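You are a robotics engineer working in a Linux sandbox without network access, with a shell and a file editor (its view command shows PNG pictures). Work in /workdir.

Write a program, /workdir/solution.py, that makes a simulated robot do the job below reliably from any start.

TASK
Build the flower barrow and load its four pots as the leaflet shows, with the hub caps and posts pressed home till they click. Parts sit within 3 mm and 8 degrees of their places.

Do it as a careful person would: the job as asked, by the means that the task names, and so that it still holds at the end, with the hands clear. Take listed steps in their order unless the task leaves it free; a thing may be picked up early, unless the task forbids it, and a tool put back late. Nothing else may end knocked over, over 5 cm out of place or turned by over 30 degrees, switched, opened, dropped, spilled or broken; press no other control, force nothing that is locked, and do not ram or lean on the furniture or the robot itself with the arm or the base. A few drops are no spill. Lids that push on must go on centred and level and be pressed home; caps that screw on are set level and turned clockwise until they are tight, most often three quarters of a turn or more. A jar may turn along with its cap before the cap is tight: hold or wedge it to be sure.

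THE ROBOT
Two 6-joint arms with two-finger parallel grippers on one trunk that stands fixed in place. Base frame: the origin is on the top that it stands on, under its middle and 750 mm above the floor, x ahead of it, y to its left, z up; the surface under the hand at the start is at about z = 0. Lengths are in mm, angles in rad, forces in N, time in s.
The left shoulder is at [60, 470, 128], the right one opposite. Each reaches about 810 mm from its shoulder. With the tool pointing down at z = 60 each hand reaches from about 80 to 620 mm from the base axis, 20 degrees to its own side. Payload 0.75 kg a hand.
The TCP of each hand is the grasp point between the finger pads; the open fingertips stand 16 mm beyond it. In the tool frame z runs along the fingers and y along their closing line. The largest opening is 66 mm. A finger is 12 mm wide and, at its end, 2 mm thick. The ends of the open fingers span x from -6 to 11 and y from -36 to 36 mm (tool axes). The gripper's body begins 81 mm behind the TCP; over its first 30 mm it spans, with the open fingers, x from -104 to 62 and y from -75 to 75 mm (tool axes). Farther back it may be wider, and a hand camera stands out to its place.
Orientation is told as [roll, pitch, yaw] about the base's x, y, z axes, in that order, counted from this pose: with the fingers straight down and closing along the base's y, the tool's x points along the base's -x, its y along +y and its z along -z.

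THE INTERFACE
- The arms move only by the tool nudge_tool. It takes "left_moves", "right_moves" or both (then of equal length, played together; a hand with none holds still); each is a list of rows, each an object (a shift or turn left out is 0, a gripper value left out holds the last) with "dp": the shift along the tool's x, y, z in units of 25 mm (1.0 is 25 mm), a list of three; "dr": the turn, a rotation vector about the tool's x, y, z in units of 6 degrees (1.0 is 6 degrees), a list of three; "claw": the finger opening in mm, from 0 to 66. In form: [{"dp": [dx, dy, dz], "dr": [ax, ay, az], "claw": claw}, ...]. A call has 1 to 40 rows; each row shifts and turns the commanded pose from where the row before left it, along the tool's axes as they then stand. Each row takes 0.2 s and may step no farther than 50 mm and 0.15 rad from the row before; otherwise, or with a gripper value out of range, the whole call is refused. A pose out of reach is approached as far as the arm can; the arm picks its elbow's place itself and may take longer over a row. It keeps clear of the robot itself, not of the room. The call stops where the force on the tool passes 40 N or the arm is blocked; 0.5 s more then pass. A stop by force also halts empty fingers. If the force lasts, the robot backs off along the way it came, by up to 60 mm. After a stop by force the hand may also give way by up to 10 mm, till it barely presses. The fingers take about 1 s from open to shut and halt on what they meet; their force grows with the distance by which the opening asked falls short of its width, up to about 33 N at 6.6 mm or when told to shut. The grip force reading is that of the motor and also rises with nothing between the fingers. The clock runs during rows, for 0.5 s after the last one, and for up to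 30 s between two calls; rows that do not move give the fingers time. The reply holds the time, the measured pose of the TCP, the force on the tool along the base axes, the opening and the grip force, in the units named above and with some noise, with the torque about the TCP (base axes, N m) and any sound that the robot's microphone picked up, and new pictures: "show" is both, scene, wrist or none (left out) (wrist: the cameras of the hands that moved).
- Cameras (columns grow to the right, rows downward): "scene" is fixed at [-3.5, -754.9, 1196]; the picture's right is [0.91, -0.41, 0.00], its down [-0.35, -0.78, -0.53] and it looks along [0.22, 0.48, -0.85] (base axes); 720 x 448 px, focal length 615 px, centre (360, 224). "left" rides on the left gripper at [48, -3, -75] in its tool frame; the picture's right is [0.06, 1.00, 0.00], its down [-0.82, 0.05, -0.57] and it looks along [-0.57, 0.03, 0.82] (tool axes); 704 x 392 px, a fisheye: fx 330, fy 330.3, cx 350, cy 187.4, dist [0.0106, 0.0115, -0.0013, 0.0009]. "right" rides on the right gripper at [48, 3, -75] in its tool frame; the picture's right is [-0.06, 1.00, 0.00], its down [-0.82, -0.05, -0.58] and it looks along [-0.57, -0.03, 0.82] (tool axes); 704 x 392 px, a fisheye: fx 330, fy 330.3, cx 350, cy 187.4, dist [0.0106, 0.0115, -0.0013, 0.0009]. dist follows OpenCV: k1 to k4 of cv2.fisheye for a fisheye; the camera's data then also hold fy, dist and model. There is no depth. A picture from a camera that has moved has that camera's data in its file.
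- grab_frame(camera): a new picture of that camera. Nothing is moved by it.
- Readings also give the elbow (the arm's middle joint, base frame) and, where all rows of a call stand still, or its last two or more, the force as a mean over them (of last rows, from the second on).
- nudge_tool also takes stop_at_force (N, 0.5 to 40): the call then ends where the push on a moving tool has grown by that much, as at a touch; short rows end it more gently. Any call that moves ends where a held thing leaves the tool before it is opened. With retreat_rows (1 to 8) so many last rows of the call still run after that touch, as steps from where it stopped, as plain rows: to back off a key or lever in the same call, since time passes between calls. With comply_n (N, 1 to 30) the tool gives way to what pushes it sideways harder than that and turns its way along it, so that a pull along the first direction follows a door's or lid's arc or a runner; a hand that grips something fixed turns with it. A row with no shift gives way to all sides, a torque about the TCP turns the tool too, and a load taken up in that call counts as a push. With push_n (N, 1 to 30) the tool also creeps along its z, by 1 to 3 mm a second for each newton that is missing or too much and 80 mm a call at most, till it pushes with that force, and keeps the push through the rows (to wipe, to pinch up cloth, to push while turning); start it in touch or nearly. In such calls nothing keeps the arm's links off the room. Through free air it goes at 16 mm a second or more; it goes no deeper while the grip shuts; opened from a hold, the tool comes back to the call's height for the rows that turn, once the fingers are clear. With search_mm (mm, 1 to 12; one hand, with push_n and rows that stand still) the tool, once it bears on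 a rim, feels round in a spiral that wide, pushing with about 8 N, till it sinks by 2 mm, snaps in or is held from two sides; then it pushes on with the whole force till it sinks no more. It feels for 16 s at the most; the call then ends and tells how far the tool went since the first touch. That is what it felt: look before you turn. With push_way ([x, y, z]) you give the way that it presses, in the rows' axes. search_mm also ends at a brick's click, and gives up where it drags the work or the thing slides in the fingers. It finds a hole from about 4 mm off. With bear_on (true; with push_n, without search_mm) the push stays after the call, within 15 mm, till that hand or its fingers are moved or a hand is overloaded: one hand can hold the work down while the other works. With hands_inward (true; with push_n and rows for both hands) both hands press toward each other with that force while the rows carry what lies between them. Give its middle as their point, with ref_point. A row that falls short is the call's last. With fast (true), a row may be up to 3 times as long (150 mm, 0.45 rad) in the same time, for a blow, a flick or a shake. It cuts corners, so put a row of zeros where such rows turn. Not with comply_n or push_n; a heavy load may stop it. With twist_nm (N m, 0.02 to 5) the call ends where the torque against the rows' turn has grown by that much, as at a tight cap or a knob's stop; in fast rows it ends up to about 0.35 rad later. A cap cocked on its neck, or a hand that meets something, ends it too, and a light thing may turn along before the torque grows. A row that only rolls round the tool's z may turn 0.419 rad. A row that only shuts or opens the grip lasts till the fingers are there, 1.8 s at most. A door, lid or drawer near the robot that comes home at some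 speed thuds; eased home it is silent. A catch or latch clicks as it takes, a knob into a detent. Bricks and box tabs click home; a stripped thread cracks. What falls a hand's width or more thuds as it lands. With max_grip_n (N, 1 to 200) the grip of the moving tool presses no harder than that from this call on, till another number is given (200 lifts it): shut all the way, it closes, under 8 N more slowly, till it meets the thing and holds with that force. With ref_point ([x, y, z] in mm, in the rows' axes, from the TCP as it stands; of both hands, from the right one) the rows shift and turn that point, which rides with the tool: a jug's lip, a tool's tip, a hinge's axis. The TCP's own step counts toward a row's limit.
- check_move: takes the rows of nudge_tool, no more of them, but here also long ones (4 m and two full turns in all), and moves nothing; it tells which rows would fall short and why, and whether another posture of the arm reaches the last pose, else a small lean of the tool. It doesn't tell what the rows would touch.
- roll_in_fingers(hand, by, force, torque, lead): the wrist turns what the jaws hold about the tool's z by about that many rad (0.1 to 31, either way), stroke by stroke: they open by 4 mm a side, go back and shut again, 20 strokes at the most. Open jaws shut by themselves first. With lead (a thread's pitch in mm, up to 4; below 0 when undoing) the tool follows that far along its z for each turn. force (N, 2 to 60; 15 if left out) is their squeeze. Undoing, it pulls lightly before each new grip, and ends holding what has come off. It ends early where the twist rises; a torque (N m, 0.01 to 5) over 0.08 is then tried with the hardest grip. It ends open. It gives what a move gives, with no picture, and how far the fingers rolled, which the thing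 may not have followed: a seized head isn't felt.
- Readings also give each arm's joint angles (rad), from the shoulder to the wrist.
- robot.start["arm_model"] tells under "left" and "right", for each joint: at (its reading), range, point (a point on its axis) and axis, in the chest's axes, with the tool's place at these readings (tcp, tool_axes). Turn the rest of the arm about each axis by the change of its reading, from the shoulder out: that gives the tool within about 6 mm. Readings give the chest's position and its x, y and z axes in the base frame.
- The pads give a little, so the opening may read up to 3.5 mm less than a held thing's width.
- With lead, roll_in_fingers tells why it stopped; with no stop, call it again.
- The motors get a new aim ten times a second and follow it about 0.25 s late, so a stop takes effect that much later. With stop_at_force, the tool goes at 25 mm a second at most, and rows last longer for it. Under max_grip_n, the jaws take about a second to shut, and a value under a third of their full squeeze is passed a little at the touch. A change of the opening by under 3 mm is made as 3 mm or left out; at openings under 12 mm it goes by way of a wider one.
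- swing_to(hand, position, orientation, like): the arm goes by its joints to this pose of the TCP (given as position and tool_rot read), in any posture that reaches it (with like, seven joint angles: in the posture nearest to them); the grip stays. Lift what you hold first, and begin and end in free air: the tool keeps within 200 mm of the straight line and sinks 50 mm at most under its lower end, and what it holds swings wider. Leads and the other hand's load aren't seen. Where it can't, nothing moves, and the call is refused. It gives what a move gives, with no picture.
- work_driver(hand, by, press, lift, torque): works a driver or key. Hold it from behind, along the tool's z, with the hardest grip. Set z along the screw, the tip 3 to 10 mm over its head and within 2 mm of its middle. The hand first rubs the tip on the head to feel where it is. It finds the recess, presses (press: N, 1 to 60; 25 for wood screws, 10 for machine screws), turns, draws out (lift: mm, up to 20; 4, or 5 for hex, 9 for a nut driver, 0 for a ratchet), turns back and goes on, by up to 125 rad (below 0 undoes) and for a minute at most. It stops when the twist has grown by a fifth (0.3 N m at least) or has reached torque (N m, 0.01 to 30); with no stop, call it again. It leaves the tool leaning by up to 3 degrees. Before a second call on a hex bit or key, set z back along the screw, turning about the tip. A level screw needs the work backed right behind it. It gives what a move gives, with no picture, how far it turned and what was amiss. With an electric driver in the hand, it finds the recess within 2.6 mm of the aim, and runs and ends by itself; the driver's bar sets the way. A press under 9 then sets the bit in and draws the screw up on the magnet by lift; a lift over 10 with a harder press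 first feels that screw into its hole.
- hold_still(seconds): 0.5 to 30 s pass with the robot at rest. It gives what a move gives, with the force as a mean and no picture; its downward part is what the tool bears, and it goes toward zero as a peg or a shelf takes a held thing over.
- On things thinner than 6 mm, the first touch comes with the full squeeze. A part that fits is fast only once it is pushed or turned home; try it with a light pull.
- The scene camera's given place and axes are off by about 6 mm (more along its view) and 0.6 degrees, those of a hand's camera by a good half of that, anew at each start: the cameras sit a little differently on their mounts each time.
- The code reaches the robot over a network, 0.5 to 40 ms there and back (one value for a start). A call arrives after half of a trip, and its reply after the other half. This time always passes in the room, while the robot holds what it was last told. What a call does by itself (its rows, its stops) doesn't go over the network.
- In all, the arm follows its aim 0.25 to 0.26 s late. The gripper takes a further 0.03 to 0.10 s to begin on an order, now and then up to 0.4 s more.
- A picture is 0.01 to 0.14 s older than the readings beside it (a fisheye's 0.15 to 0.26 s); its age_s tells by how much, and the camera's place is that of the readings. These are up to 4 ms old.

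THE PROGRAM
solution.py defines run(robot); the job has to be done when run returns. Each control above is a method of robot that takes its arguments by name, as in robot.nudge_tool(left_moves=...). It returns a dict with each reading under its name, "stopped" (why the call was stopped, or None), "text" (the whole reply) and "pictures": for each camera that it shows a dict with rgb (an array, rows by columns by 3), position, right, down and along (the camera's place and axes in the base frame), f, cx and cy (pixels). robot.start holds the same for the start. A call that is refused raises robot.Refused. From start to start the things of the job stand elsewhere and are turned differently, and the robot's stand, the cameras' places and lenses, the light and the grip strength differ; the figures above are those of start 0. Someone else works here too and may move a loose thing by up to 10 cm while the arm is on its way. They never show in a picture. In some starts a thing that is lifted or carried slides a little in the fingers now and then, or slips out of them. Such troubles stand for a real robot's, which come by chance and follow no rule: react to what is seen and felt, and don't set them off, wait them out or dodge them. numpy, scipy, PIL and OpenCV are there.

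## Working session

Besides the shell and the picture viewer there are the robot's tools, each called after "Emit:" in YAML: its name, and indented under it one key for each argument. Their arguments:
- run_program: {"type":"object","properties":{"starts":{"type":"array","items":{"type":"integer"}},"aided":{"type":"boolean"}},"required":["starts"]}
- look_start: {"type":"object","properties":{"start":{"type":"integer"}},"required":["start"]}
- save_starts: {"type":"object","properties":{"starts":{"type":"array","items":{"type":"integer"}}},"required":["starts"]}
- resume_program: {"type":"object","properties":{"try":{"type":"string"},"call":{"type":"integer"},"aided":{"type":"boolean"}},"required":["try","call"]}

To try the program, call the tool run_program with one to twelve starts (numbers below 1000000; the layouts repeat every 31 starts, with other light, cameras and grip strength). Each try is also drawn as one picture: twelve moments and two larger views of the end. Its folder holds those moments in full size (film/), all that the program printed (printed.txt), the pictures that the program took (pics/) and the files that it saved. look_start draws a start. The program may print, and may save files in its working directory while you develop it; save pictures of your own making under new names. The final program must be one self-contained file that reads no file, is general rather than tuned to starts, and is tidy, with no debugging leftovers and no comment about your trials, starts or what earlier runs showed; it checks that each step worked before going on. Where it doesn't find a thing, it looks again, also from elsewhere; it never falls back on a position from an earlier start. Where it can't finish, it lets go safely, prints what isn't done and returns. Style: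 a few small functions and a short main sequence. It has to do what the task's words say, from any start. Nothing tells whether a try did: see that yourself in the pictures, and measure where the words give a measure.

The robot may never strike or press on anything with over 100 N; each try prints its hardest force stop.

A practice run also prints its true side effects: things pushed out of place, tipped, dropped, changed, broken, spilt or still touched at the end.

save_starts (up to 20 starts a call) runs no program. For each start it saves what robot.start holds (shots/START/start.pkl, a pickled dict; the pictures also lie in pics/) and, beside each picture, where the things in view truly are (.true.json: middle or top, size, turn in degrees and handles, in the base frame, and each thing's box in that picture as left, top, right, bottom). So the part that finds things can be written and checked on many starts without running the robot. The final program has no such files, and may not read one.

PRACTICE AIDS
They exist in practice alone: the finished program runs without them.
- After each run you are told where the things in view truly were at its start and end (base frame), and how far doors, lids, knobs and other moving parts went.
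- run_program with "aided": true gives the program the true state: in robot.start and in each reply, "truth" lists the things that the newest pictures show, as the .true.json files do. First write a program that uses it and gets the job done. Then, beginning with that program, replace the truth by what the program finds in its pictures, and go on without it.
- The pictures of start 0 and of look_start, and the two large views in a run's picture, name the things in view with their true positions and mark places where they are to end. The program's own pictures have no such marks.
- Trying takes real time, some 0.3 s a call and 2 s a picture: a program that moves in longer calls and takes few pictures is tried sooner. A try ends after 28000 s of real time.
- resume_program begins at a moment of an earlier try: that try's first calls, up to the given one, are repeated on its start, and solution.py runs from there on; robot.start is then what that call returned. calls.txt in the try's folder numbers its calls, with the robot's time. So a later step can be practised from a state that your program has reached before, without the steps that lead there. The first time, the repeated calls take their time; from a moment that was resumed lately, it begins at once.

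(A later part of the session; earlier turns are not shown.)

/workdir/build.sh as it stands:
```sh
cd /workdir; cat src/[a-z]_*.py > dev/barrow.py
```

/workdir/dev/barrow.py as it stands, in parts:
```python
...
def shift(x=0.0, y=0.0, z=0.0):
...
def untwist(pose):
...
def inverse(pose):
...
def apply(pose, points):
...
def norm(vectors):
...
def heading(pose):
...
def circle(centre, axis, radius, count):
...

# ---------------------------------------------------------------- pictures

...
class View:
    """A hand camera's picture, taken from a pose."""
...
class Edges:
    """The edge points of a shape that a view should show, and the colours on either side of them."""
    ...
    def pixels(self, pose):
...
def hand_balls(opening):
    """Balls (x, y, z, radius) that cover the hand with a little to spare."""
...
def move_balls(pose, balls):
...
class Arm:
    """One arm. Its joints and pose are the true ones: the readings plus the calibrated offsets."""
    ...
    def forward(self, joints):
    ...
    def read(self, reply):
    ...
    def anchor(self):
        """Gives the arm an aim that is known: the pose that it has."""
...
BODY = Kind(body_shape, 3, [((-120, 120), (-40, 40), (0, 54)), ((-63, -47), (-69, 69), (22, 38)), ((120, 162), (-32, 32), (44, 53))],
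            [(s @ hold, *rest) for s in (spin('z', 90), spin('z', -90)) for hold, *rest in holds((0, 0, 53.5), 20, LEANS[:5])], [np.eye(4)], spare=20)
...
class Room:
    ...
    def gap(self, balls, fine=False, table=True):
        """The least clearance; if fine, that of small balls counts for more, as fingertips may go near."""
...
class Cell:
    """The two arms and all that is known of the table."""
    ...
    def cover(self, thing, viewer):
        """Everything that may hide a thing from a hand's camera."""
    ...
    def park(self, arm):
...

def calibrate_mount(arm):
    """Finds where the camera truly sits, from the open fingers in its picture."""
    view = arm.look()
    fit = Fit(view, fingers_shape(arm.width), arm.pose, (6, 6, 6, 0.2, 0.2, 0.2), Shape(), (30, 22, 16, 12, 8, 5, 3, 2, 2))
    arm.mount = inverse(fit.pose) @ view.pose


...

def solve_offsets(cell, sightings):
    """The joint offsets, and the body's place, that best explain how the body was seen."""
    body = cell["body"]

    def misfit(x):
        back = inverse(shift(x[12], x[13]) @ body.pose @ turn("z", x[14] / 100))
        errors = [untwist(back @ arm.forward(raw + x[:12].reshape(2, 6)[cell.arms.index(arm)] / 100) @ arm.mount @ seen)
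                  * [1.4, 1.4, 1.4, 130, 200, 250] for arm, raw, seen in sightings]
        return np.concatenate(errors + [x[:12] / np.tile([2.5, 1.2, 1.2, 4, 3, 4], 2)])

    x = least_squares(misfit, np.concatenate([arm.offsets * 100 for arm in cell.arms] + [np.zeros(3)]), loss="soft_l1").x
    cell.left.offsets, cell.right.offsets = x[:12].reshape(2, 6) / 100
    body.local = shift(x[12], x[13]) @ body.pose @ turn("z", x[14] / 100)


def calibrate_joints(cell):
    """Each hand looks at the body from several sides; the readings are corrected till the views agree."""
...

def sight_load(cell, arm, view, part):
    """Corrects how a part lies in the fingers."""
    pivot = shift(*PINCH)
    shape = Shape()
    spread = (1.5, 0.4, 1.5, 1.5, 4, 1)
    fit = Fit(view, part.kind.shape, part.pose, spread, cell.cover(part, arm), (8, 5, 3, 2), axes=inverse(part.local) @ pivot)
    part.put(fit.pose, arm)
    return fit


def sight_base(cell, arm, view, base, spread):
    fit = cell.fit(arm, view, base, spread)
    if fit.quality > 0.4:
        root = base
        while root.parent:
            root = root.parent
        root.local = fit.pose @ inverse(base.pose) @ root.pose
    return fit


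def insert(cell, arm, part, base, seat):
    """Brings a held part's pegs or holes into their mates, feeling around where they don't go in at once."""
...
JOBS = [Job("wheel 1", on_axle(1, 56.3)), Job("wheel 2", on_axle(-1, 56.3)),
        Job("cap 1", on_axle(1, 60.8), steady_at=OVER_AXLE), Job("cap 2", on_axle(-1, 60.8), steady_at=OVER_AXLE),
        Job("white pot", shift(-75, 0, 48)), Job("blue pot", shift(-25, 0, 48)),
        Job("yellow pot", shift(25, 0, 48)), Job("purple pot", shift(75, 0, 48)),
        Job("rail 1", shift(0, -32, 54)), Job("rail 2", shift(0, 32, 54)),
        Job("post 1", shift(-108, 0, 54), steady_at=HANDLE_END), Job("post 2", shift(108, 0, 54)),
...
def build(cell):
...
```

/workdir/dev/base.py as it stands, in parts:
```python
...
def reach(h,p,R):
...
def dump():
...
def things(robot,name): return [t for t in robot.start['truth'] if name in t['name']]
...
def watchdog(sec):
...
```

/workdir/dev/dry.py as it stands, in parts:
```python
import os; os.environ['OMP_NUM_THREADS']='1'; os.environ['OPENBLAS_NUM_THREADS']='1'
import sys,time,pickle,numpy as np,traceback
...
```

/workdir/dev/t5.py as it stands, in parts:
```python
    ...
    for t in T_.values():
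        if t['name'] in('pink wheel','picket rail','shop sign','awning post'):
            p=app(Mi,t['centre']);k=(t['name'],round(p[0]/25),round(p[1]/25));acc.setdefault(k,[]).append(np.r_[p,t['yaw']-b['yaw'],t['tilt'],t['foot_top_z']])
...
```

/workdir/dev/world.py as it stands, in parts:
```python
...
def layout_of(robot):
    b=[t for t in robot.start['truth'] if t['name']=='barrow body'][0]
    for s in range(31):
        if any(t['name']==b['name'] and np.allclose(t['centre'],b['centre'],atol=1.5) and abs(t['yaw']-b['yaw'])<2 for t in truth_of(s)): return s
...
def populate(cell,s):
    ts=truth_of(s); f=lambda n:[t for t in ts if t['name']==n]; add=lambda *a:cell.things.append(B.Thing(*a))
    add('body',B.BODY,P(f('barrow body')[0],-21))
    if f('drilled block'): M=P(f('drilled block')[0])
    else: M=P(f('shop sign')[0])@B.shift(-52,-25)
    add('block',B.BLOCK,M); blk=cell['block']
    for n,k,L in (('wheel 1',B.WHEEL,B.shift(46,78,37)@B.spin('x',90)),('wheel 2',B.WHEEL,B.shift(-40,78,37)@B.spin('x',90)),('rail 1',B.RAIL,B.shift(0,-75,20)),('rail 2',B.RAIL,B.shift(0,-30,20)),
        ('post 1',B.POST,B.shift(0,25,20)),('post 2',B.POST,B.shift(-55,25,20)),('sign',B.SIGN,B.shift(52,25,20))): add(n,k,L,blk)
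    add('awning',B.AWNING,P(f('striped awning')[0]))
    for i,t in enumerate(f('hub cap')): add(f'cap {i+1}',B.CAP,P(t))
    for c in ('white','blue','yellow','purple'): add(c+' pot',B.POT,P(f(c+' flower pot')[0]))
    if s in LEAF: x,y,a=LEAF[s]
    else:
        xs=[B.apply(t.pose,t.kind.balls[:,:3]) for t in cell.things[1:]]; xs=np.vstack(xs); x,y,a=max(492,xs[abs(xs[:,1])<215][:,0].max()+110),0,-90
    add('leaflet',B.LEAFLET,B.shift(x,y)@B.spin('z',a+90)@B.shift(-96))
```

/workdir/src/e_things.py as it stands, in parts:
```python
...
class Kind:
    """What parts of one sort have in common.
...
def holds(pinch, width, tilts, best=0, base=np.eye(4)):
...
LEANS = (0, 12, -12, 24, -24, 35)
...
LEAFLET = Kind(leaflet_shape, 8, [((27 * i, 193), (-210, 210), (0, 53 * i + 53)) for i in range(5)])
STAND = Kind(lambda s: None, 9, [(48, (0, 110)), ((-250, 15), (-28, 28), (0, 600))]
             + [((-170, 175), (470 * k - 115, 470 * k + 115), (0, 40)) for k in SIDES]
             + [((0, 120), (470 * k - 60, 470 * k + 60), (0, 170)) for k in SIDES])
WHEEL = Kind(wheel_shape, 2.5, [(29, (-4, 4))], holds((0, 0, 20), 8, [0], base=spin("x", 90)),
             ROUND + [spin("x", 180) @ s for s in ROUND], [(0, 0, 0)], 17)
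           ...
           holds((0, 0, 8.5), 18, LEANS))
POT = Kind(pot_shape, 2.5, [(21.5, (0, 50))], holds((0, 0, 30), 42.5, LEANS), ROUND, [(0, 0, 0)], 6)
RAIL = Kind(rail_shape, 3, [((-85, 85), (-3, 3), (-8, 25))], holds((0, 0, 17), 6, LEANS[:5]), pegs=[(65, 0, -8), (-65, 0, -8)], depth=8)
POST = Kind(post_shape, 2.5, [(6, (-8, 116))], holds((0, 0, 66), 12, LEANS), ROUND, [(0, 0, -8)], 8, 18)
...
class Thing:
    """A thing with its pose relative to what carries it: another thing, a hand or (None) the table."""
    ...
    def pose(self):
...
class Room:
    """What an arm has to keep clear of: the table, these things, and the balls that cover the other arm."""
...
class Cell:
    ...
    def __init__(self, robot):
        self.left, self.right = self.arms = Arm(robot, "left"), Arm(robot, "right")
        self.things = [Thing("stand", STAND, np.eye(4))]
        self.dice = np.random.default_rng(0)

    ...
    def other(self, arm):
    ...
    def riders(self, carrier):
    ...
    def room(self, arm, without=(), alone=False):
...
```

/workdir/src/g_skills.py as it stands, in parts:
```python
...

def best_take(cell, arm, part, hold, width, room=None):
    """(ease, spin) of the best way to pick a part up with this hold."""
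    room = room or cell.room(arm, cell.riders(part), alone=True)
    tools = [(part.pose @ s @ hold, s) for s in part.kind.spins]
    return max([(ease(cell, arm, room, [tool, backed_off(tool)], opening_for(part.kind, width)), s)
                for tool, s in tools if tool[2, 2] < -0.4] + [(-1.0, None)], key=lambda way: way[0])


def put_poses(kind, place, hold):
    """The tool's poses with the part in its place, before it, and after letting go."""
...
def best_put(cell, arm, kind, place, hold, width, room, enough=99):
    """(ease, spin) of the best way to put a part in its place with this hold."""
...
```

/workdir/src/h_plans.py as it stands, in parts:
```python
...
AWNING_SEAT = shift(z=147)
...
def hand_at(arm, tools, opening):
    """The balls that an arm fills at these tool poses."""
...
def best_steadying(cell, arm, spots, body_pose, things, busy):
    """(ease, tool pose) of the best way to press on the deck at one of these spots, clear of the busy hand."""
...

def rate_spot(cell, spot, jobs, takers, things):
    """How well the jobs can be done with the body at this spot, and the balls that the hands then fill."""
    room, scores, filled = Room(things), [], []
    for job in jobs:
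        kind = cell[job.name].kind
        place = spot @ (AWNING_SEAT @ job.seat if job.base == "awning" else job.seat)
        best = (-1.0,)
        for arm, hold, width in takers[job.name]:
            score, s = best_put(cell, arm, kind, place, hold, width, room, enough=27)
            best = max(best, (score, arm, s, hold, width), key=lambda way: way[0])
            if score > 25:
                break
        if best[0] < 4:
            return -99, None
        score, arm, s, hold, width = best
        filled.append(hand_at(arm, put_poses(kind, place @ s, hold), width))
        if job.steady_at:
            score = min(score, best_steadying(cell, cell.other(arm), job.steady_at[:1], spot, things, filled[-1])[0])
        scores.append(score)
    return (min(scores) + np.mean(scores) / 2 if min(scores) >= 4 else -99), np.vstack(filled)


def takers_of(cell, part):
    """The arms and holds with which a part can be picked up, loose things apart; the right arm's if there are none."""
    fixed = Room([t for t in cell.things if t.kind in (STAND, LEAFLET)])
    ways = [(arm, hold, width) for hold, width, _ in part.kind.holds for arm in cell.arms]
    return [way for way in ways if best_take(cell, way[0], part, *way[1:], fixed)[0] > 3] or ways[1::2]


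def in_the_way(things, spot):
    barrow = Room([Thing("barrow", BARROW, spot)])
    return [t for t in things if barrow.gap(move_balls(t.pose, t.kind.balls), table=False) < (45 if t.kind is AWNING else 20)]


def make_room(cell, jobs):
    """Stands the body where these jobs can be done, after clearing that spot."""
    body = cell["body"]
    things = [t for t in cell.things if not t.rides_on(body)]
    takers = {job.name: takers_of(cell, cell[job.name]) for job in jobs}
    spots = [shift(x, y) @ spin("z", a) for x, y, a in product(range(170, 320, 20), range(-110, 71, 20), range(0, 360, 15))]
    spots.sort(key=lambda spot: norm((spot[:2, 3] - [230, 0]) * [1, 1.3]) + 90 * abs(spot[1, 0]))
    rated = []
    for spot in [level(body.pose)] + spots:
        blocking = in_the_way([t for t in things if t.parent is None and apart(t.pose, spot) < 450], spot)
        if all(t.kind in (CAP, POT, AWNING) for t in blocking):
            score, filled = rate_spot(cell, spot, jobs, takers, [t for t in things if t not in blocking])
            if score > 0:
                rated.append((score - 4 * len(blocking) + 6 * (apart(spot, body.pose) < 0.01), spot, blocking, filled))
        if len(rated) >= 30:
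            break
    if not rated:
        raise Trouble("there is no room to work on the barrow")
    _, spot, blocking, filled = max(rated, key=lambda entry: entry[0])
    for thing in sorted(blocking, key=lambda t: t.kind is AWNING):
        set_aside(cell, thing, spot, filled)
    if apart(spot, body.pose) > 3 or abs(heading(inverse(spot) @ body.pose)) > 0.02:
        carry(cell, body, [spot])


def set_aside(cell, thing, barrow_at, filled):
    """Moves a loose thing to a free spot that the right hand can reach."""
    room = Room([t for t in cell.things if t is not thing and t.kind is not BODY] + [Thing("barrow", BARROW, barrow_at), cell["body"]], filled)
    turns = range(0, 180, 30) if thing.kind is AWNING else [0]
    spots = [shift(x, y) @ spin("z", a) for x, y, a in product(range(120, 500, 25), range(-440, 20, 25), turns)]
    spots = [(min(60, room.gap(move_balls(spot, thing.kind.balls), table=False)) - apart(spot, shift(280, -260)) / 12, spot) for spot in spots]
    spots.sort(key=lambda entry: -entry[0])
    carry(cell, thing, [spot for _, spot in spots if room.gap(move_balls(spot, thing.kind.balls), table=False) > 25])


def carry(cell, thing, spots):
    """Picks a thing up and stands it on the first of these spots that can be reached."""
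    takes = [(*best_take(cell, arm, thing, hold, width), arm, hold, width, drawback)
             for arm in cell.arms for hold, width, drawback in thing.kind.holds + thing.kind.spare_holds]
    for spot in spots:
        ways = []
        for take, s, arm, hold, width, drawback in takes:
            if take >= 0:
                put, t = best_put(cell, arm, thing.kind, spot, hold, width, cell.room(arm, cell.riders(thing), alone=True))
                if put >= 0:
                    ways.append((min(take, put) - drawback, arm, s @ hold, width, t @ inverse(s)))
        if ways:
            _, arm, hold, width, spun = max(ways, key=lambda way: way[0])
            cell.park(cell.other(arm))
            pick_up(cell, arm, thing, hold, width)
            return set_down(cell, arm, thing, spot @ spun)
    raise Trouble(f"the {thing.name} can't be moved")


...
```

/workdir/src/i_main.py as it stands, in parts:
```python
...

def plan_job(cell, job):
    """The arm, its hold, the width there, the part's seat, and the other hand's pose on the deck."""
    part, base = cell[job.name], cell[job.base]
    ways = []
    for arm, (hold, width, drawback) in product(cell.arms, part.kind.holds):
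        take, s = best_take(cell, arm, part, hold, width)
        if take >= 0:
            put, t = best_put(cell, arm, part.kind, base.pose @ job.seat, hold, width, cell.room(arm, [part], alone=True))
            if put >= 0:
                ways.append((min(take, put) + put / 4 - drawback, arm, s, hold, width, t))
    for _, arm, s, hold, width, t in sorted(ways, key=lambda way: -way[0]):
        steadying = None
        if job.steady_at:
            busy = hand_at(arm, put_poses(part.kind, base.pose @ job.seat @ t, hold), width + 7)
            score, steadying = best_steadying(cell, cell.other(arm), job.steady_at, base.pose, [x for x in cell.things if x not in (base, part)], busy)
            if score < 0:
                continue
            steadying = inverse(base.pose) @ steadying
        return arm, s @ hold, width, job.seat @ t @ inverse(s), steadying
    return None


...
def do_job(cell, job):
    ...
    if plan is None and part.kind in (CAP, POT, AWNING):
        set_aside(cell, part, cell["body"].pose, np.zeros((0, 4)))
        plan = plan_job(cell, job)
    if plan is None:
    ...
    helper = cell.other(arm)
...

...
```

```bash
cd /workdir; python tab.py | cut -c1-230 | head -31
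```

```text
0 body (295,32,60°) blk (252,302,-81°) awn (446,-295,-97°) caps (301,-273) (237,-272) pots (552,-317) (259,-207) (336,-190) (204,-441) [] []
1 body (353,11,132°) blk (323,262,-78°) awn (418,-325,-15°) caps (178,164) (178,-162) pots (416,-464) (201,-404) (235,-318) (254,-247) [] []
2 body (334,-77,-73°) blk (230,229,-116°) awn (395,-370,-90°) caps (280,-388) (110,-362) pots (237,-509) (126,-108) (210,-19) (182,-305) [] []
3 body (229,86,171°) blk (277,322,-90°) awn (437,-228,102°) caps (259,-266) (272,-61) pots (139,-323) (172,-32) (230,-185) (152,-215) [] []
4 body (343,-136,-12°) blk (252,217,-94°) awn (349,-511,-170°) caps (174,-260) (315,-291) pots (95,-90) (435,-411) (446,-334) (112,-310) [] []
5 body (229,-165,0°) blk (337,86,-95°) awn (327,-416,-79°) caps (213,-64) (225,-449) pots (220,-248) (281,-85) (82,-291) (370,-70) [] []
6 body (345,-51,-90°) blk (386,232,-93°) awn (335,-295,1°) caps (277,-5) (208,-123) pots (262,-452) (442,-197) (450,-401) (130,-319) [] []
7 body (267,-83,-97°) blk  awn (500,-339,-94°) caps (360,-464) (252,-255) pots (161,-171) (184,-318) (303,-378) (219,-474) ['flower barrow leaflet'] []
8 body (292,15,-7°) blk (308,234,-94°) awn (390,-398,147°) caps (199,-413) (310,-71) pots (286,-218) (119,-122) (221,-304) (19,-233) [] []
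9 body (250,-26,2°) blk (320,170,-55°) awn (397,-255,-77°) caps (326,-415) (227,-525) pots (365,-516) (188,-122) (111,-191) (203,-312) [] []
10 body (267,16,-15°) blk (272,244,-125°) awn (481,-284,-84°) caps (296,-169) (311,-102) pots (236,-330) (204,-254) (100,-276) (376,-322) [] []
11 body (324,-11,93°) blk (300,332,-127°) awn (442,-370,-102°) caps (416,14) (305,-196) pots (317,-359) (121,166) (204,-324) (146,-70) [] []
12 body (182,114,6°) blk  awn (414,-408,-30°) caps (155,-147) (99,-174) pots (97,-21) (330,-24) (200,-318) (300,-118) ['flower barrow leaflet'] []
13 body (230,37,-105°) blk (301,322,-97°) awn (506,-337,24°) caps (185,-330) (198,-413) pots (52,-228) (412,-90) (96,-148) (334,-298) [] []
14 body (295,-1,-90°) blk (327,307,-109°) awn (398,-277,-97°) caps (252,-178) (194,-186) pots (383,-104) (51,-299) (165,-66) (242,-372) [] []
15 body (357,-79,-174°) blk (218,156,-107°) awn (545,-273,174°) caps (177,-117) (313,-162) pots (276,-286) (111,-60) (246,-187) (376,-442) [] []
16 body (291,66,-157°) blk (308,335,-84°) awn (516,-310,159°) caps (169,-190) (182,-120) pots (-11,-164) (373,-192) (143,-248) (258,-139) [] []
17 body (331,-43,80°) blk  awn (424,-400,-2°) caps (424,-147) (103,-199) pots (63,-84) (410,-263) (281,-235) (177,-41) ['flower barrow leaflet'] []
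18 body (405,-33,91°) blk (234,255,-110°) awn (436,-339,-88°) caps (149,-225) (196,-160) pots (537,-325) (143,16) (212,-441) (257,-185) [] []
19 body (293,2,169°) blk (274,214,-94°) awn (198,-110,179°) caps (389,-280) (307,-507) pots (90,-291) (331,-314) (473,-201) (198,-365) [] []
20 body (260,88,159°) blk (243,314,-64°) awn (395,-168,-90°) caps (484,-199) (236,-448) pots (174,-81) (-8,-349) (224,-311) (317,-125) [] []
21 body (248,4,32°) blk (249,270,-94°) awn (503,-363,176°) caps (189,-384) (40,-152) pots (423,-168) (238,-230) (316,-337) (318,-194) [] []
22 body (338,73,-5°) blk (253,280,-56°) awn (391,-375,-116°) caps (281,-419) (216,-105) pots (412,-43) (289,-23) (399,-135) (169,-44) [] []
23 body (174,124,177°) blk (249,297,-76°) awn (418,-394,-114°) caps (160,-246) (97,-325) pots (263,-326) (218,-19) (202,-93) (356,16) [] []
24 body (124,-59,95°) blk (216,224,-121°) awn (348,-286,-92°) caps (441,-362) (221,-176) pots (16,-133) (333,-83) (179,-294) (183,-380) [] []
25 body (263,62,1°) blk (298,229,-101°) awn (551,-319,83°) caps (390,-137) (347,-300) pots (454,-344) (291,-147) (254,-388) (109,-283) [] []
26 body (310,-79,13°) blk (322,201,-99°) awn (456,-375,175°) caps (369,-233) (127,-236) pots (272,-267) (140,74) (77,-62) (233,-364) [] []
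27 body (276,9,81°) blk  awn (340,-371,-100°) caps (152,-247) (146,-37) pots (71,-113) (186,-192) (340,-193) (404,35) ['flower barrow leaflet'] []
28 body (270,45,-18°) blk (355,270,-114°) awn (447,-204,-89°) caps (534,-315) (349,-406) pots (425,-386) (363,-311) (73,-143) (250,-141) [] []
29 body (271,56,-14°) blk (315,281,-71°) awn (438,-425,100°) caps (375,-128) (326,-66) pots (266,-273) (405,-249) (292,-348) (149,-325) [] []
30 body (248,19,-28°) blk (307,284,-93°) awn (395,-293,-88°) caps (312,-149) (221,-302) pots (253,-237) (37,-325) (221,-121) (319,-216) [] []
```

View /workdir/start0/pics/000_scene.png

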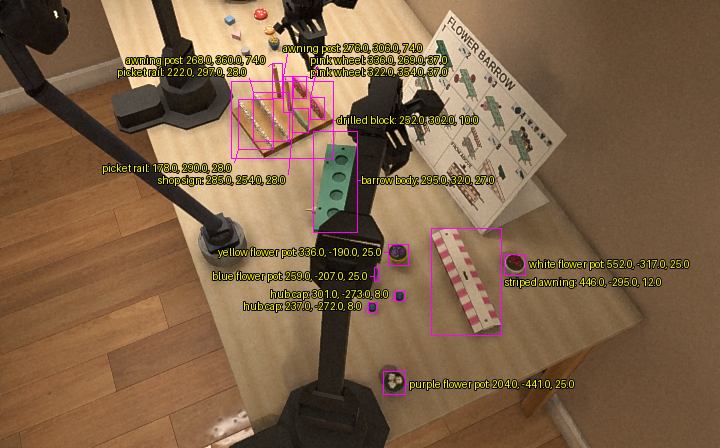

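```bash
cd /workdir/dev; cat > d1.py <<'E'
import sys; sys.argv=['x','0']
exec(open('dry.py').read())
job=B.JOBS[8]; part=cell[job.name]; base=cell['body']
print(base.pose.round(1))
for arm in cell.arms:
  for hold,width,db in part.kind.holds:
    take,s=B.best_take(cell,arm,part,hold,width)
    put,t=B.best_put(cell,arm,part.kind,base.pose@job.seat,hold,width,cell.room(arm,[part],alone=True))
    print(arm.name,db,take,put)
arm=cell.left; hold,width,_=part.kind.holds[0]
for th in cell.things:
    if th is part: continue
    r=B.Room([th]); b=B.move_balls(base.pose@job.seat@hold,B.hand_balls(13)); g=r.gap(b,fine=True,table=False)
    b=B.move_balls(part.pose@hold,B.hand_balls(20)); g2=r.gap(b,fine=True,table=False)
    print(th.name,round(g,1),round(g2,1))
E
python d1.py
```

```text
0 11s FAIL there is no way to fit the rail 1 @do_job R:body ->(230,10,-150) R:body ->(230,10,0) R:purplepot
[[  1.   0.   0. 230.]
 [ -0.   1.   0.  10.]
 [  0.   0.   1.   0.]
 [  0.   0.   0.   1.]]
left 0.0 26.974649664927345 -1.0
left 2.4 24.535393007686615 -1.0
left 2.4 28.253898255995693 -1.0
left 4.8 19.60920512385361 -1.0
left 4.8 31.154181830570405 -1.0
right 0.0 -1.0 -1.0
right 2.4 -1.0 -1.0
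right 2.4 -1.0 -1.0
right 4.8 -1.0 -1.0
right 4.8 -1.0 -1.0
stand 51.0 51.0
body 44.0 51.0
block 51.0 44.0
wheel 1 51.0 51.0
wheel 2 51.0 51.0
rail 2 51.0 43.0
post 1 51.0 9.5
post 2 51.0 31.8
sign 51.0 51.0
awning 51.0 51.0
cap 1 51.0 51.0
cap 2 51.0 51.0
white pot 51.0 51.0
blue pot -6.6 51.0
yellow pot -12.5 51.0
purple pot 46.2 51.0
leaflet 51.0 51.0
```

```bash
cd /workdir; python - <<'E'
import cv2,numpy as np
ims=[cv2.imread(f'shots/{s}/pics/000_scene.png') for s in (2,20,26,24)]
cv2.imwrite('v/a.png',np.vstack([np.hstack(ims[:2]),np.hstack(ims[2:])]))
E
```

```text
(no output)
```

View /workdir/v/a.png

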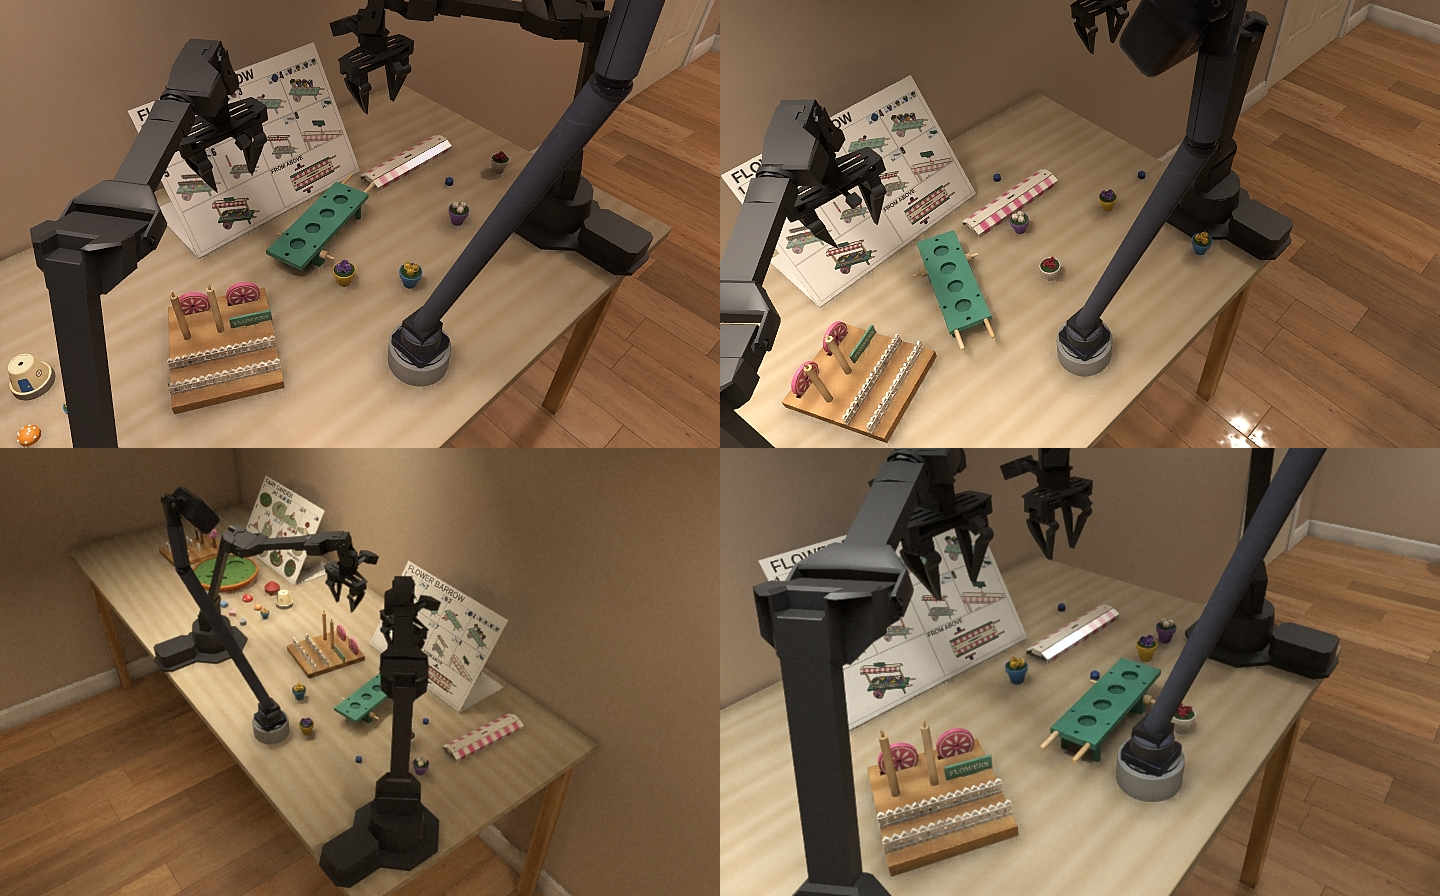

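```bash
cd /workdir; python - <<'E'
import re
p='src/e_things.py'; s=open(p).read()
a=s.index("STAND = Kind"); b=s.index("WHEEL = Kind")
s=s[:a]+'''STAND = Kind(lambda s: None, 9, [(48, (0, 110)), ((-250, 15), (-28, 28), (0, 600))])
FOOT = Kind(lambda s: None, 9, [(104, (0, 18)), (74, (0, 85)), (62, (0, 170)), ((-200, -60), (-52, 52), (0, 65))])
'''+s[b:]
s=s.replace('''self.things = [Thing("stand", STAND, np.eye(4))]''','''self.things = [Thing("stand", STAND, np.eye(4))] + [Thing("foot", FOOT, shift(*arm.shoulder[:2])) for arm in self.arms]''')
s=s.replace('''[(21.5, (0, 50))], holds((0, 0, 30)''','''[(21.5, (0, 36)), (15, (36, 50))], holds((0, 0, 30)''')
s=s.replace('''holds((0, 0, 17), 6, LEANS[:5])''','''holds((0, 0, 18), 6, (0, -8, 8))''')
open(p,'w').write(s)
p='src/h_plans.py'; s=open(p).read()
s=s.replace("t.kind in (STAND, LEAFLET)","t.kind in (STAND, FOOT, LEAFLET)")
open(p,'w').write(s)
p='src/i_main.py'; s=open(p).read()
s=s.replace('''    ways = []
    for arm, (hold''','''    ways, ignored = [], [part] + [t for t in cell.riders(base) if t.kind is POT and part.kind is RAIL]
    for arm, (hold''').replace("cell.room(arm, [part], alone=True))\n            if put","cell.room(arm, ignored, alone=True))\n            if put")
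open(p,'w').write(s)
p='dev/world.py'; s=open(p).read()
s=s.replace("cell.things[1:]","cell.things[3:]")
open(p,'w').write(s)
E
sh build.sh; cd dev; (timeout 550 python dry.py $(seq 0 2 30) > /tmp/d0.txt 2>&1 &  timeout 550 python dry.py $(seq 1 2 30) > /tmp/d1.txt 2>&1; wait); cat /tmp/d0.txt /tmp/d1.txt | sort -n
```

```text
0 11s FAIL there is no way to fit the rail 2 @do_job R:body ->(230,10,-150) R:body ->(230,10,0) L:rail1
1 11s FAIL there is no way to fit the rail 2 @do_job R:body ->(230,10,14) L:cap1 L:body ->(230,10,0) L:rail1
2 10s FAIL there is no way to fit the rail 2 @do_job R:yellowpot ->(295,-315,0) R:body ->(250,-10,150) L:body ->(230,10,0) L:rail1
3 11s FAIL there is no way to fit the rail 2 @do_job R:bluepot ->(295,-265,0) L:body ->(230,10,0) L:rail1
4 10s FAIL there is no way to fit the rail 2 @do_job R:body ->(230,10,165) L:body ->(230,10,0) L:rail1
5 4s FAIL there is no way to fit the wheel 2 @do_job R:whitepot ->(195,-340,14) R:bluepot ->(420,-290,0) R:wheel1
6 10s FAIL there is no way to fit the rail 2 @do_job R:cap1 ->(245,-190,-90) R:body ->(230,10,-14) L:cap1 L:body ->(230,10,0) L:rail1
7 10s FAIL there is no way to fit the rail 2 @do_job R:body ->(250,-30,-165) R:body ->(250,-30,0) L:rail1
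8 11s FAIL there is no way to fit the rail 2 @do_job L:body ->(230,50,180) L:body ->(230,10,0) L:rail1
9 3s FAIL there is no way to fit the wheel 1 @do_job R:bluepot ->(270,-215,-75) L:body ->(190,-10,135)
10 10s FAIL there is no way to fit the rail 2 @do_job L:body ->(230,10,14) L:cap1 L:body ->(230,10,0) L:rail1
11 2s FAIL there is no way to fit the wheel 2 @do_job R:wheel1
12 11s FAIL there is no way to fit the rail 2 @do_job L:cap1 R:bluepot ->(345,-240,0) L:body ->(270,-10,0) L:whitepot L:rail1
13 10s FAIL there is no way to fit the rail 2 @do_job L:body ->(230,10,-150) R:body ->(230,10,0) L:rail1
14 10s FAIL there is no way to fit the rail 2 @do_job L:body ->(230,30,180) L:cap2 L:rail1
15 25s FAIL there is no way to fit the cap 2 @do_job R:body ->(230,-30,150) R:cap2 ->(345,-215,0)
16 9s FAIL there is no way to fit the cap 2 @do_job L:body ->(250,-10,0) L:cap1 R:body ->(250,-10,180) R:cap2 ->(270,-265,0)
17 2s FAIL there is no way to fit the wheel 1 @do_job 
18 10s FAIL there is no way to fit the rail 2 @do_job R:bluepot ->(270,-290,-59) R:body ->(230,10,14) L:cap1 R:body ->(230,10,180) L:cap2 L:rail1
19 11s FAIL there is no way to fit the rail 2 @do_job R:awning ->(145,-190,150) L:body ->(230,-10,0) L:rail1
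20 11s FAIL there is no way to fit the rail 2 @do_job R:awning ->(370,-340,90) R:whitepot ->(420,-140,0) L:body ->(230,-10,0) L:rail1
21 10s FAIL there is no way to fit the rail 2 @do_job R:body ->(250,-10,-165) L:body ->(250,-10,180) L:cap2 L:rail1
22 11s FAIL there is no way to fit the rail 2 @do_job R:bluepot ->(270,-315,-75) L:body ->(230,30,165) R:purplepot ->(320,-215,0) L:body ->(230,30,0) L:rail1
23 11s FAIL there is no way to fit the rail 2 @do_job R:bluepot ->(270,-440,0) R:purplepot ->(120,-165,14) L:body ->(230,30,165) L:body ->(190,10,0) L:rail1
24 9s FAIL the left arm finds no clear way @do_job>pick>pick_up>travel>route R:body ->(190,10,150) L:cap2
25 9s FAIL there is no way to fit the rail 2 @do_job L:body ->(230,10,14) L:cap1 L:body ->(230,10,0) L:rail1
26 11s FAIL there is no way to fit the rail 2 @do_job R:yellowpot ->(145,-315,-29) R:body ->(250,-10,-165) R:bluepot ->(395,-240,-150) R:body ->(250,-10,0) L:rail1
27 3s FAIL there is no way to fit the wheel 1 @do_job R:cap2 ->(245,-265,-14) L:body ->(210,-10,-14)
28 10s FAIL there is no way to fit the rail 2 @do_job L:body ->(250,-10,-165) R:body ->(250,30,0) L:rail1
29 9s FAIL there is no way to fit the rail 2 @do_job L:body ->(210,10,14) L:cap1 L:body ->(210,10,0) L:rail1
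30 10s FAIL there is no way to fit the rail 2 @do_job L:body ->(230,10,14) L:cap1 L:body ->(230,10,0) L:rail1
```

```bash
cd /workdir; python - <<'E'
p='src/e_things.py'; s=open(p).read()
s=s.replace('''holds((0, 0, 18), 6, (0, -8, 8)), pegs''','''
            [(hold, width, drawback + abs(x) / 8) for x in (0, 50, -50) for hold, width, drawback in holds((x, 0, 18), 6, (0, -8, 8))], pegs''')
open(p,'w').write(s)
E
sh build.sh; cd dev; cat > d1.py <<'E'
import sys; name=sys.argv[2]; sys.argv=['x',sys.argv[1]]
exec(open('dry.py').read())
job=[j for j in B.JOBS if j.name==name][0]; part=cell[job.name]; base=cell[job.base]
print('base',base.pose[:2,3].round(),np.degrees(B.heading(base.pose)).round(),'part',part.pose[:3,3].round(),np.degrees(B.heading(cell['block'].pose)).round())
for arm in cell.arms:
  for hold,width,db in part.kind.holds:
    take,s=B.best_take(cell,arm,part,hold,width)
    take0,s=B.best_take(cell,arm,part,hold,width,B.Room(cell.things[:3]))
    put,t=B.best_put(cell,arm,part.kind,base.pose@job.seat,hold,width,cell.room(arm,[part],alone=True))
    print(arm.name,db,round(take,1),round(take0,1),round(put,1))
E
python d1.py 5 'wheel 2'; python d1.py 9 'wheel 1'; python d1.py 17 'wheel 1'; python d1.py 16 'cap 2'
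```

```text
5 4s FAIL there is no way to fit the wheel 2 @do_job R:whitepot ->(195,-340,14) R:bluepot ->(420,-290,0) R:wheel1
base [ 208. -165.] 0.0 part [418. 119.  37.] -95.0
left 0.0 21.0 31.5 -1.0
right 0.0 -1.0 26.8 23.4
9 3s FAIL there is no way to fit the wheel 1 @do_job R:bluepot ->(270,-215,-75) L:body ->(190,-10,135)
base [190. -10.] 135.0 part [410. 177.  37.] -55.0
left 0.0 31.5 31.5 -1.0
right 0.0 -1.0 -1.0 23.4
17 2s FAIL there is no way to fit the wheel 1 @do_job 
base [327. -64.] 80.0 part [389. 340.  37.] -54.0
left 0.0 31.5 31.5 -1.0
right 0.0 -1.0 -1.0 23.4
16 9s FAIL there is no way to fit the cap 2 @do_job L:body ->(250,-10,0) L:cap1 R:body ->(250,-10,180) R:cap2 ->(270,-265,0)
base [250. -10.] 180.0 part [ 270. -265.    0.] -84.0
left 0.0 -1.0 -1.0 22.1
left 0.8 -1.0 -1.0 21.7
left 1.6 -1.0 -1.0 21.3
left 19.2 -1.0 -1.0 20.8
left 18.4 -1.0 -1.0 20.6
right 0.0 26.9 26.9 -1.0
right 0.8 28.8 28.8 -1.0
right 1.6 30.3 30.3 -1.0
right 19.2 30.5 30.5 -1.0
right 18.4 30.7 30.7 -1.0
```

```bash
cd /workdir; python - <<'E'
p='src/h_plans.py'; s=open(p).read()
a=s.index("def rate_spot"); b=s.index("def in_the_way")
s=s[:a]+'''def rate_spot(cell, spot, jobs, takers, things):
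    """How well the jobs can be done with the body at this spot, and the balls that the hands then fill."""
    room, scores, filled = Room(things + [Thing("body", BODY, spot)]), [], []
    for job in jobs:
        kind = cell[job.name].kind
        place = spot @ (AWNING_SEAT @ job.seat if job.base == "awning" else job.seat)
        best = (-1.0,)
        for arm, hold, width, drawback in takers[job.name]:
            score, s = best_put(cell, arm, kind, place, hold, width, room, enough=27)
            best = max(best, (score - drawback / 2, arm, s, hold, width), key=lambda way: way[0])
            if score > 25:
                break
        if best[0] < 4:
            return -99, None
        score, arm, s, hold, width = best
        filled.append(hand_at(arm, put_poses(kind, place @ s, hold), width))
        if job.steady_at:
            score = min(score, best_steadying(cell, cell.other(arm), job.steady_at[:1], spot, things, filled[-1])[0])
        scores.append(score)
    return (min(scores) + np.mean(scores) / 2 if min(scores) >= 4 else -99), np.vstack(filled)


def takers_of(cell, job):
    """The arms and holds with which a job's part can be picked up in its turn; the right arm's if there are none."""
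    part, gone = cell[job.name], [cell[j.name] for j in JOBS[:JOBS.index(job) + 1]]
    room = Room([t for t in cell.things if t not in gone and t.kind is not BODY])
    ways = [(arm, *hold) for hold in part.kind.holds for arm in cell.arms]
    return [way for way in ways if best_take(cell, way[0], part, *way[1:3], room)[0] > 3] or ways[1::2]


'''+s[b:]
s=s.replace("takers_of(cell, cell[job.name]) for job","takers_of(cell, job) for job")
s=s.replace('''def set_aside(cell, thing, barrow_at, filled):
    """Moves a loose thing to a free spot that the right hand can reach."""''','''def set_aside(cell, thing, barrow_at, filled, suits=lambda spot: True):
    """Moves a loose thing to a free spot."""''')
s=s.replace("range(-440, 20, 25), turns)]","range(-440, 200, 25), turns)]")
s=s.replace("carry(cell, thing, [spot for _, spot in spots if room.gap(move_balls(spot, thing.kind.balls), table=False) > 25])",
"carry(cell, thing, (spot for _, spot in spots if room.gap(move_balls(spot, thing.kind.balls), table=False) > 25 and suits(spot)))")
open(p,'w').write(s)
p='src/i_main.py'; s=open(p).read()
s=s.replace('''def plan_job(cell, job):''','''def plan_job(cell, job, lying=None):''')
s=s.replace('''        take, s = best_take(cell, arm, part, hold, width)
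''','''        take, s = best_take(cell, arm, part, hold, width, lying=lying)
''')
s=s.replace("np.zeros((0, 4)))\n        plan","np.zeros((0, 4)), lambda spot: plan_job(cell, job, spot) is not None)\n        plan")
open(p,'w').write(s)
p='src/g_skills.py'; s=open(p).read()
s=s.replace("width, room=None):","width, room=None, lying=None):").replace("tools = [(part.pose @ s @ hold, s)","tools = [((part.pose if lying is None else lying) @ s @ hold, s)")
open(p,'w').write(s)
E
sh build.sh; cd dev; (timeout 570 python dry.py $(seq 0 2 30) > /tmp/d0.txt 2>&1 &  timeout 570 python dry.py $(seq 1 2 30) > /tmp/d1.txt 2>&1; wait); cat /tmp/d0.txt /tmp/d1.txt | sort -n
```

```text
0 13s OK R:body ->(230,30,-150) R:body ->(230,30,0) L:sign
1 11s OK L:body ->(210,10,-14) L:cap1 L:body ->(210,10,0) L:sign
2 12s OK R:yellowpot ->(120,-215,0) R:body ->(270,-30,180) R:body ->(230,10,14) L:sign
3 12s OK R:bluepot ->(295,-315,0) L:body ->(230,10,14) L:sign
4 10s OK R:body ->(270,-10,180) R:body ->(270,-10,0) L:sign
5 13s OK R:cap1 ->(195,-340,45) R:bluepot ->(445,-290,0) R:body ->(170,-110,-150) R:sign
6 12s OK R:cap1 ->(245,-190,-90) R:body ->(250,10,-14) L:cap1 L:body ->(250,10,180) R:cap2 ->(270,-190,0) L:cap2 L:sign
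7 11s OK R:body ->(230,-30,-150) L:body ->(250,-10,165) L:cap2 L:sign
8 11s OK R:body ->(230,30,-165) R:body ->(230,30,0) L:sign
9 17s OK R:bluepot ->(270,-215,-75) R:yellowpot ->(295,-315,-75) L:body ->(170,-50,-120) L:body ->(210,-30,0) L:sign
10 10s OK L:cap1 L:body ->(230,10,14) L:sign
11 11s FAIL the right arm finds no clear way @do_job>steady>travel>route R:body ->(230,30,180) R:cap1 ->(270,-265,-59) L:cap2 L:bluepot L:post1
12 11s OK L:cap1 R:bluepot ->(345,-240,0) L:body ->(270,-10,0) L:whitepot L:sign
13 11s OK L:body ->(230,30,-150) R:body ->(230,10,29) L:sign
14 10s FAIL the right arm finds no clear way @do_job>steady>travel>route L:body ->(230,30,180) L:cap2 L:post1
15 23s FAIL the awning can't be moved @do_job>set_aside>carry R:bluepot ->(170,-265,-29) R:body ->(290,-30,180) R:cap2 ->(345,-215,0) L:cap2 L:post2
16 12s OK L:body ->(250,-10,-14) L:cap1 L:body ->(250,-10,180) R:cap2 ->(245,-240,0) L:cap2 L:sign
17 11s OK R:purplepot ->(195,-290,0) R:body ->(250,-10,-14) R:cap1 ->(195,-190,-90) L:cap1 L:body ->(250,-10,180) L:cap2 L:sign
18 11s OK R:bluepot ->(245,-290,-59) R:body ->(230,-10,-165) R:body ->(230,-10,14) L:sign
19 13s OK R:awning ->(120,-165,0) L:body ->(250,10,14) L:sign
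20 13s OK R:awning ->(345,-390,90) L:body ->(230,30,-165) R:whitepot ->(395,-190,-119) R:body ->(230,30,0) L:sign
21 11s OK R:body ->(250,-10,-165) L:body ->(250,-10,180) L:cap2 L:sign
22 11s FAIL the left arm finds no clear way @do_job>pick>pick_up>travel>route R:bluepot ->(270,-290,-75) L:body ->(230,50,180) R:purplepot ->(295,-190,0) L:body ->(230,10,165) L:cap2
23 11s OK R:bluepot ->(245,-215,0) R:purplepot ->(345,-265,14) L:body ->(230,30,-165) R:yellowpot ->(145,-240,-29) R:body ->(210,-10,45) L:sign
24 12s FAIL the right arm finds no clear way @do_job>steady>travel>route R:bluepot ->(495,-290,-120) R:body ->(230,-10,-165) L:body ->(230,-10,180) L:cap2 L:post1
25 9s OK R:body ->(230,-10,-165) R:body ->(230,-10,14) L:sign
26 12s OK R:body ->(290,-10,180) R:body ->(270,-10,0) L:bluepot L:sign
27 2s FAIL there is no way to fit the wheel 1 @do_job L:body ->(230,50,180)
28 21s FAIL the awning can't be moved @do_job>set_aside>carry L:body ->(230,10,-150) R:body ->(230,10,14) L:post2
29 10s OK L:body ->(210,10,0) L:cap1 L:sign
30 10s OK L:cap1 L:body ->(190,-10,0) L:sign
```

```bash
cd /workdir; cat > dev/wrap.py <<'E'
"""dev harness: tracing, overlays, truth comparison, state dumps"""
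import os; os.environ['OMP_NUM_THREADS']='1'; os.environ['OPENBLAS_NUM_THREADS']='1'
import sys,time,pickle,traceback,json,numpy as np,cv2
import barrow as B, world
from base import watchdog
np.set_printoptions(precision=1,suppress=True,linewidth=200)
class S: calls=0; t=0; depth=0; truth=[]; n=0; cell=None; f=None; t0=time.time(); view=None; pics=0
def log(*a):
    if S.f is None: S.f=open('log.txt','a'); os.makedirs('o',exist_ok=True)
    print('%4d %6.1f '%(S.calls,S.t)+'  '*S.depth+' '.join(str(x) for x in a),file=S.f,flush=True)
class Proxy:
    def __init__(s,r): s.r=r; s.start=r.start; s.Refused=r.Refused
    def __getattr__(s,n):
        if n.startswith('__') or n=='r': raise AttributeError(n)
        f=getattr(s.r,n)
        def call(**k):
            if S.calls>S.limit: raise KeyboardInterrupt('call limit')
            o=f(**k); S.calls+=1; S.t=o.get('t',S.t)
            if o.get('pictures'): S.truth=o.get('truth') or []
            if S.calls<3: log(list(o),o['text'])
            extra=[l for l in o['text'].split('\n') if not l.startswith(('left_','right_','t:','chest'))]
            if o.get('stopped') or any(w in o['text'].lower() for w in ('click','sound','thud','short','heard')): log('!!',o.get('stopped'),'|'.join(extra)[:400])
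            return o
        return call
    def __getstate__(s): return {}
CENTRE={id(B.BODY):((21,0,27),'barrow body'),id(B.BLOCK):((0,0,10),'drilled block'),id(B.WHEEL):((0,0,0),'pink wheel'),id(B.CAP):((0,0,8),'hub cap'),id(B.POT):((0,0,25),'flower pot'),
 id(B.RAIL):((0,0,8.2),'picket rail'),id(B.POST):((0,0,54),'awning post'),id(B.AWNING):((0,0,11.5),'striped awning'),id(B.SIGN):((0,0,7.5),'shop sign')}
def true_of(t):
    if id(t.kind) not in CENTRE: return None
    c,n=CENTRE[id(t.kind)]; p=B.apply(t.pose,c); c=[x for x in S.truth if n in x['name']]
    if not c: return None
    x=min(c,key=lambda x:B.norm(np.array(x['centre'])-p)); return p,x
def cmp(t):
    r=true_of(t)
    if r is None: return ''
    p,x=r; m=180 if t.kind is not B.BODY else 360
    return ' [est-true %s yaw %.1f tilt %.1f/%s]'%(p-x['centre'],(np.degrees(B.heading(t.pose))-x['yaw']+m/2)%m-m/2,np.degrees(np.arccos(np.clip(t.pose[2,2],-1,1))),x.get('tilt'))
def six(P): v=B.untwist(P); return np.r_[v[:3],np.degrees(v[3:])]
def nm(a):
    if isinstance(a,(B.Thing,B.Arm,B.Job)): return a.name
    if isinstance(a,np.ndarray) and a.shape==(4,4): return str(a[:3,3])
    if isinstance(a,(int,float,str)): return str(a)[:12]
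    return ''
def trace(name,after=None):
    if not hasattr(B,name): return
    f=getattr(B,name)
    def g(*a,**k):
        log(name,*[x for x in map(nm,a) if x]); S.depth+=1
        try:
            r=f(*a,**k)
            if after: after(r,*a)
            return r
        except B.Trouble as e: log('TROUBLE',e); raise
        finally: S.depth-=1
    setattr(B,name,g)
def draw(view,shape,pose,cover,col):
    if not hasattr(view,'img'): return
    try: e=B.Edges(view,shape,pose,cover)
    except Exception: return
    for p in e.pixels(pose): cv2.circle(view.img,(int((p[0]*2+.5)*8),int((p[1]*2+.5)*8)),8,col,-1,cv2.LINE_AA,3)
    cv2.imwrite('o/%03d.jpg'%view.n,view.img,[cv2.IMWRITE_JPEG_QUALITY,88])
def dumpcell():
    c=S.cell
    return dict(things=[(t.name,t.local,getattr(t.parent,'name',None)) for t in c.things],arms=[{k:v for k,v in a.__dict__.items() if k!='robot'} for a in c.arms],extra={k:v for k,v in c.__dict__.items() if k not in('things','arms','left','right','robot')})
def kind_of(n): return getattr(B,[w for w in n.split() if hasattr(B,w.upper()) and isinstance(getattr(B,w.upper()),B.Kind)][0].upper())
def loadcell(c,d):
    c.things=[B.Thing(n,kind_of(n),L) for n,L,p in d['things']]
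    for t,(n,L,p) in zip(c.things,d['things']): t.parent=c.left if p=='left' else c.right if p=='right' else c[p] if p else None
    for a,x in zip(c.arms,d['arms']): a.__dict__.update(x)
    c.__dict__.update(d.get('extra',{}))
def install(limit=2500):
    S.limit=limit
    _V=B.View.__init__
    def V(s,picture,pose): _V(s,picture,pose); s.picture=picture
    B.View.__init__=V
    _look=B.Arm.look
    def look(s,*a,**k):
        v=_look(s,*a,**k); S.n+=1; v.n=S.n; S.view=v
        v.img=cv2.resize(v.picture['rgb'][...,::-1],None,fx=2,fy=2,interpolation=cv2.INTER_CUBIC)
        log('LOOK #%d'%v.n,s.name); cv2.imwrite('o/%03d.jpg'%v.n,v.img,[cv2.IMWRITE_JPEG_QUALITY,88])
        pic=dict(v.picture); pic['rgb']=cv2.imencode('.png',pic['rgb'])[1]
        pickle.dump(dict(pic=pic,pose=v.pose,arm=s.name,cell=dumpcell(),truth=S.truth,call=S.calls),open('o/%03d.pkl'%v.n,'wb')); return v
    B.Arm.look=look
    _follow=B.Arm.follow
    def follow(s,path,*a,**k):
        try: return _follow(s,path,*a,**k)
        finally:
            G=s.forward(path[-1]); log('move',s.name[0],len(path),'to',B.apply(G,B.PINCH),'err',B.apply(s.pose,B.PINCH)-B.apply(G,B.PINCH),'rot',six(B.inverse(G)@s.pose)[3:],'F',s.force,'w',s.width,'' if k.get('force') is None else 'push %s'%k['force'])
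    B.Arm.follow=follow
    _claw=B.Arm.set_claw
    def claw(s,w,**k): _claw(s,w,**k); log('claw',s.name[0],w,'->',s.width,'F',s.force)
    B.Arm.set_claw=claw
    def sighted(f):
        def g(cell,arm,view,thing,*a,**k):
            before=thing.pose; r=f(cell,arm,view,thing,*a,**k)
            P=r.pose if hasattr(r,'pose') else thing.pose
            log(f.__name__,thing.name,'q %.2f n %d'%(r.quality,r.count) if hasattr(r,'quality') else r,'moved',six(B.inverse(before)@P),cmp(B.Thing('',thing.kind,P)))
            draw(view,thing.kind.shape,P,cell.cover(thing,arm),(0,255,255) if thing.parent is arm else (0,0,255)); return r
        return g
    for n in ('search','sight_load','sight_base','sight'):
        if hasattr(B,n): setattr(B,n,sighted(getattr(B,n)))
    for n in TRACED: trace(n)
    trace('calibrate_mount',lambda r,arm:log('mount',six(B.inverse(B.Arm(arm.robot,arm.name).mount)@arm.mount)))
    trace('solve_offsets',lambda r,cell,*a:log(cell.left.offsets*1000,cell.right.offsets*1000,cmp(cell['body'])))
    _job=B.do_job
    def job(cell,j,*a):
        pickle.dump(dict(cell=dumpcell(),call=S.calls),open('state_%s.pkl'%j.name.replace(' ',''),'wb'))
        log('=== JOB',j.name,'real %.0fs cpu %.0fs'%(time.time()-S.t0,time.process_time())); r=_job(cell,j,*a); S.done.append(j.name); return r
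    B.do_job=job; S.done=[]
    _cell=B.Cell.__init__
    def cell(s,r): _cell(s,r); S.cell=s
    B.Cell.__init__=cell
TRACED='calibrate_joints pick_up insert let_go make_room set_aside carry set_down steady press_home survey recover check_job lose find_again push_down'.split()
def guarded(robot,f,sec=3000,limit=2500):
    watchdog(sec); install(limit)
    try: f(Proxy(robot)); res='END'
    except BaseException as e: res='EXC '+repr(e)[:200]; log(traceback.format_exc())
    print(res,'| jobs',len(S.done),S.done[-1:],'calls',S.calls,'looks',S.n,'t %.0f real %.0f cpu %.0f'%(S.t,time.time()-S.t0,time.process_time()))
E
cat > solution.py <<'E'
import sys; sys.path.insert(0,'/workdir/dev')
import wrap, world, barrow as B
def main(robot):
    cell=B.Cell(robot); world.populate(cell,world.layout_of(robot))
    for a in cell.arms: a.anchor()
    for a in cell.arms: cell.park(a); B.calibrate_mount(a)
    B.calibrate_joints(cell)
    B.build(cell)
def run(robot): wrap.guarded(robot,main,1500,700)
E
cd dev; python -c "import wrap; wrap.install()"
```

```text
(no output)
```

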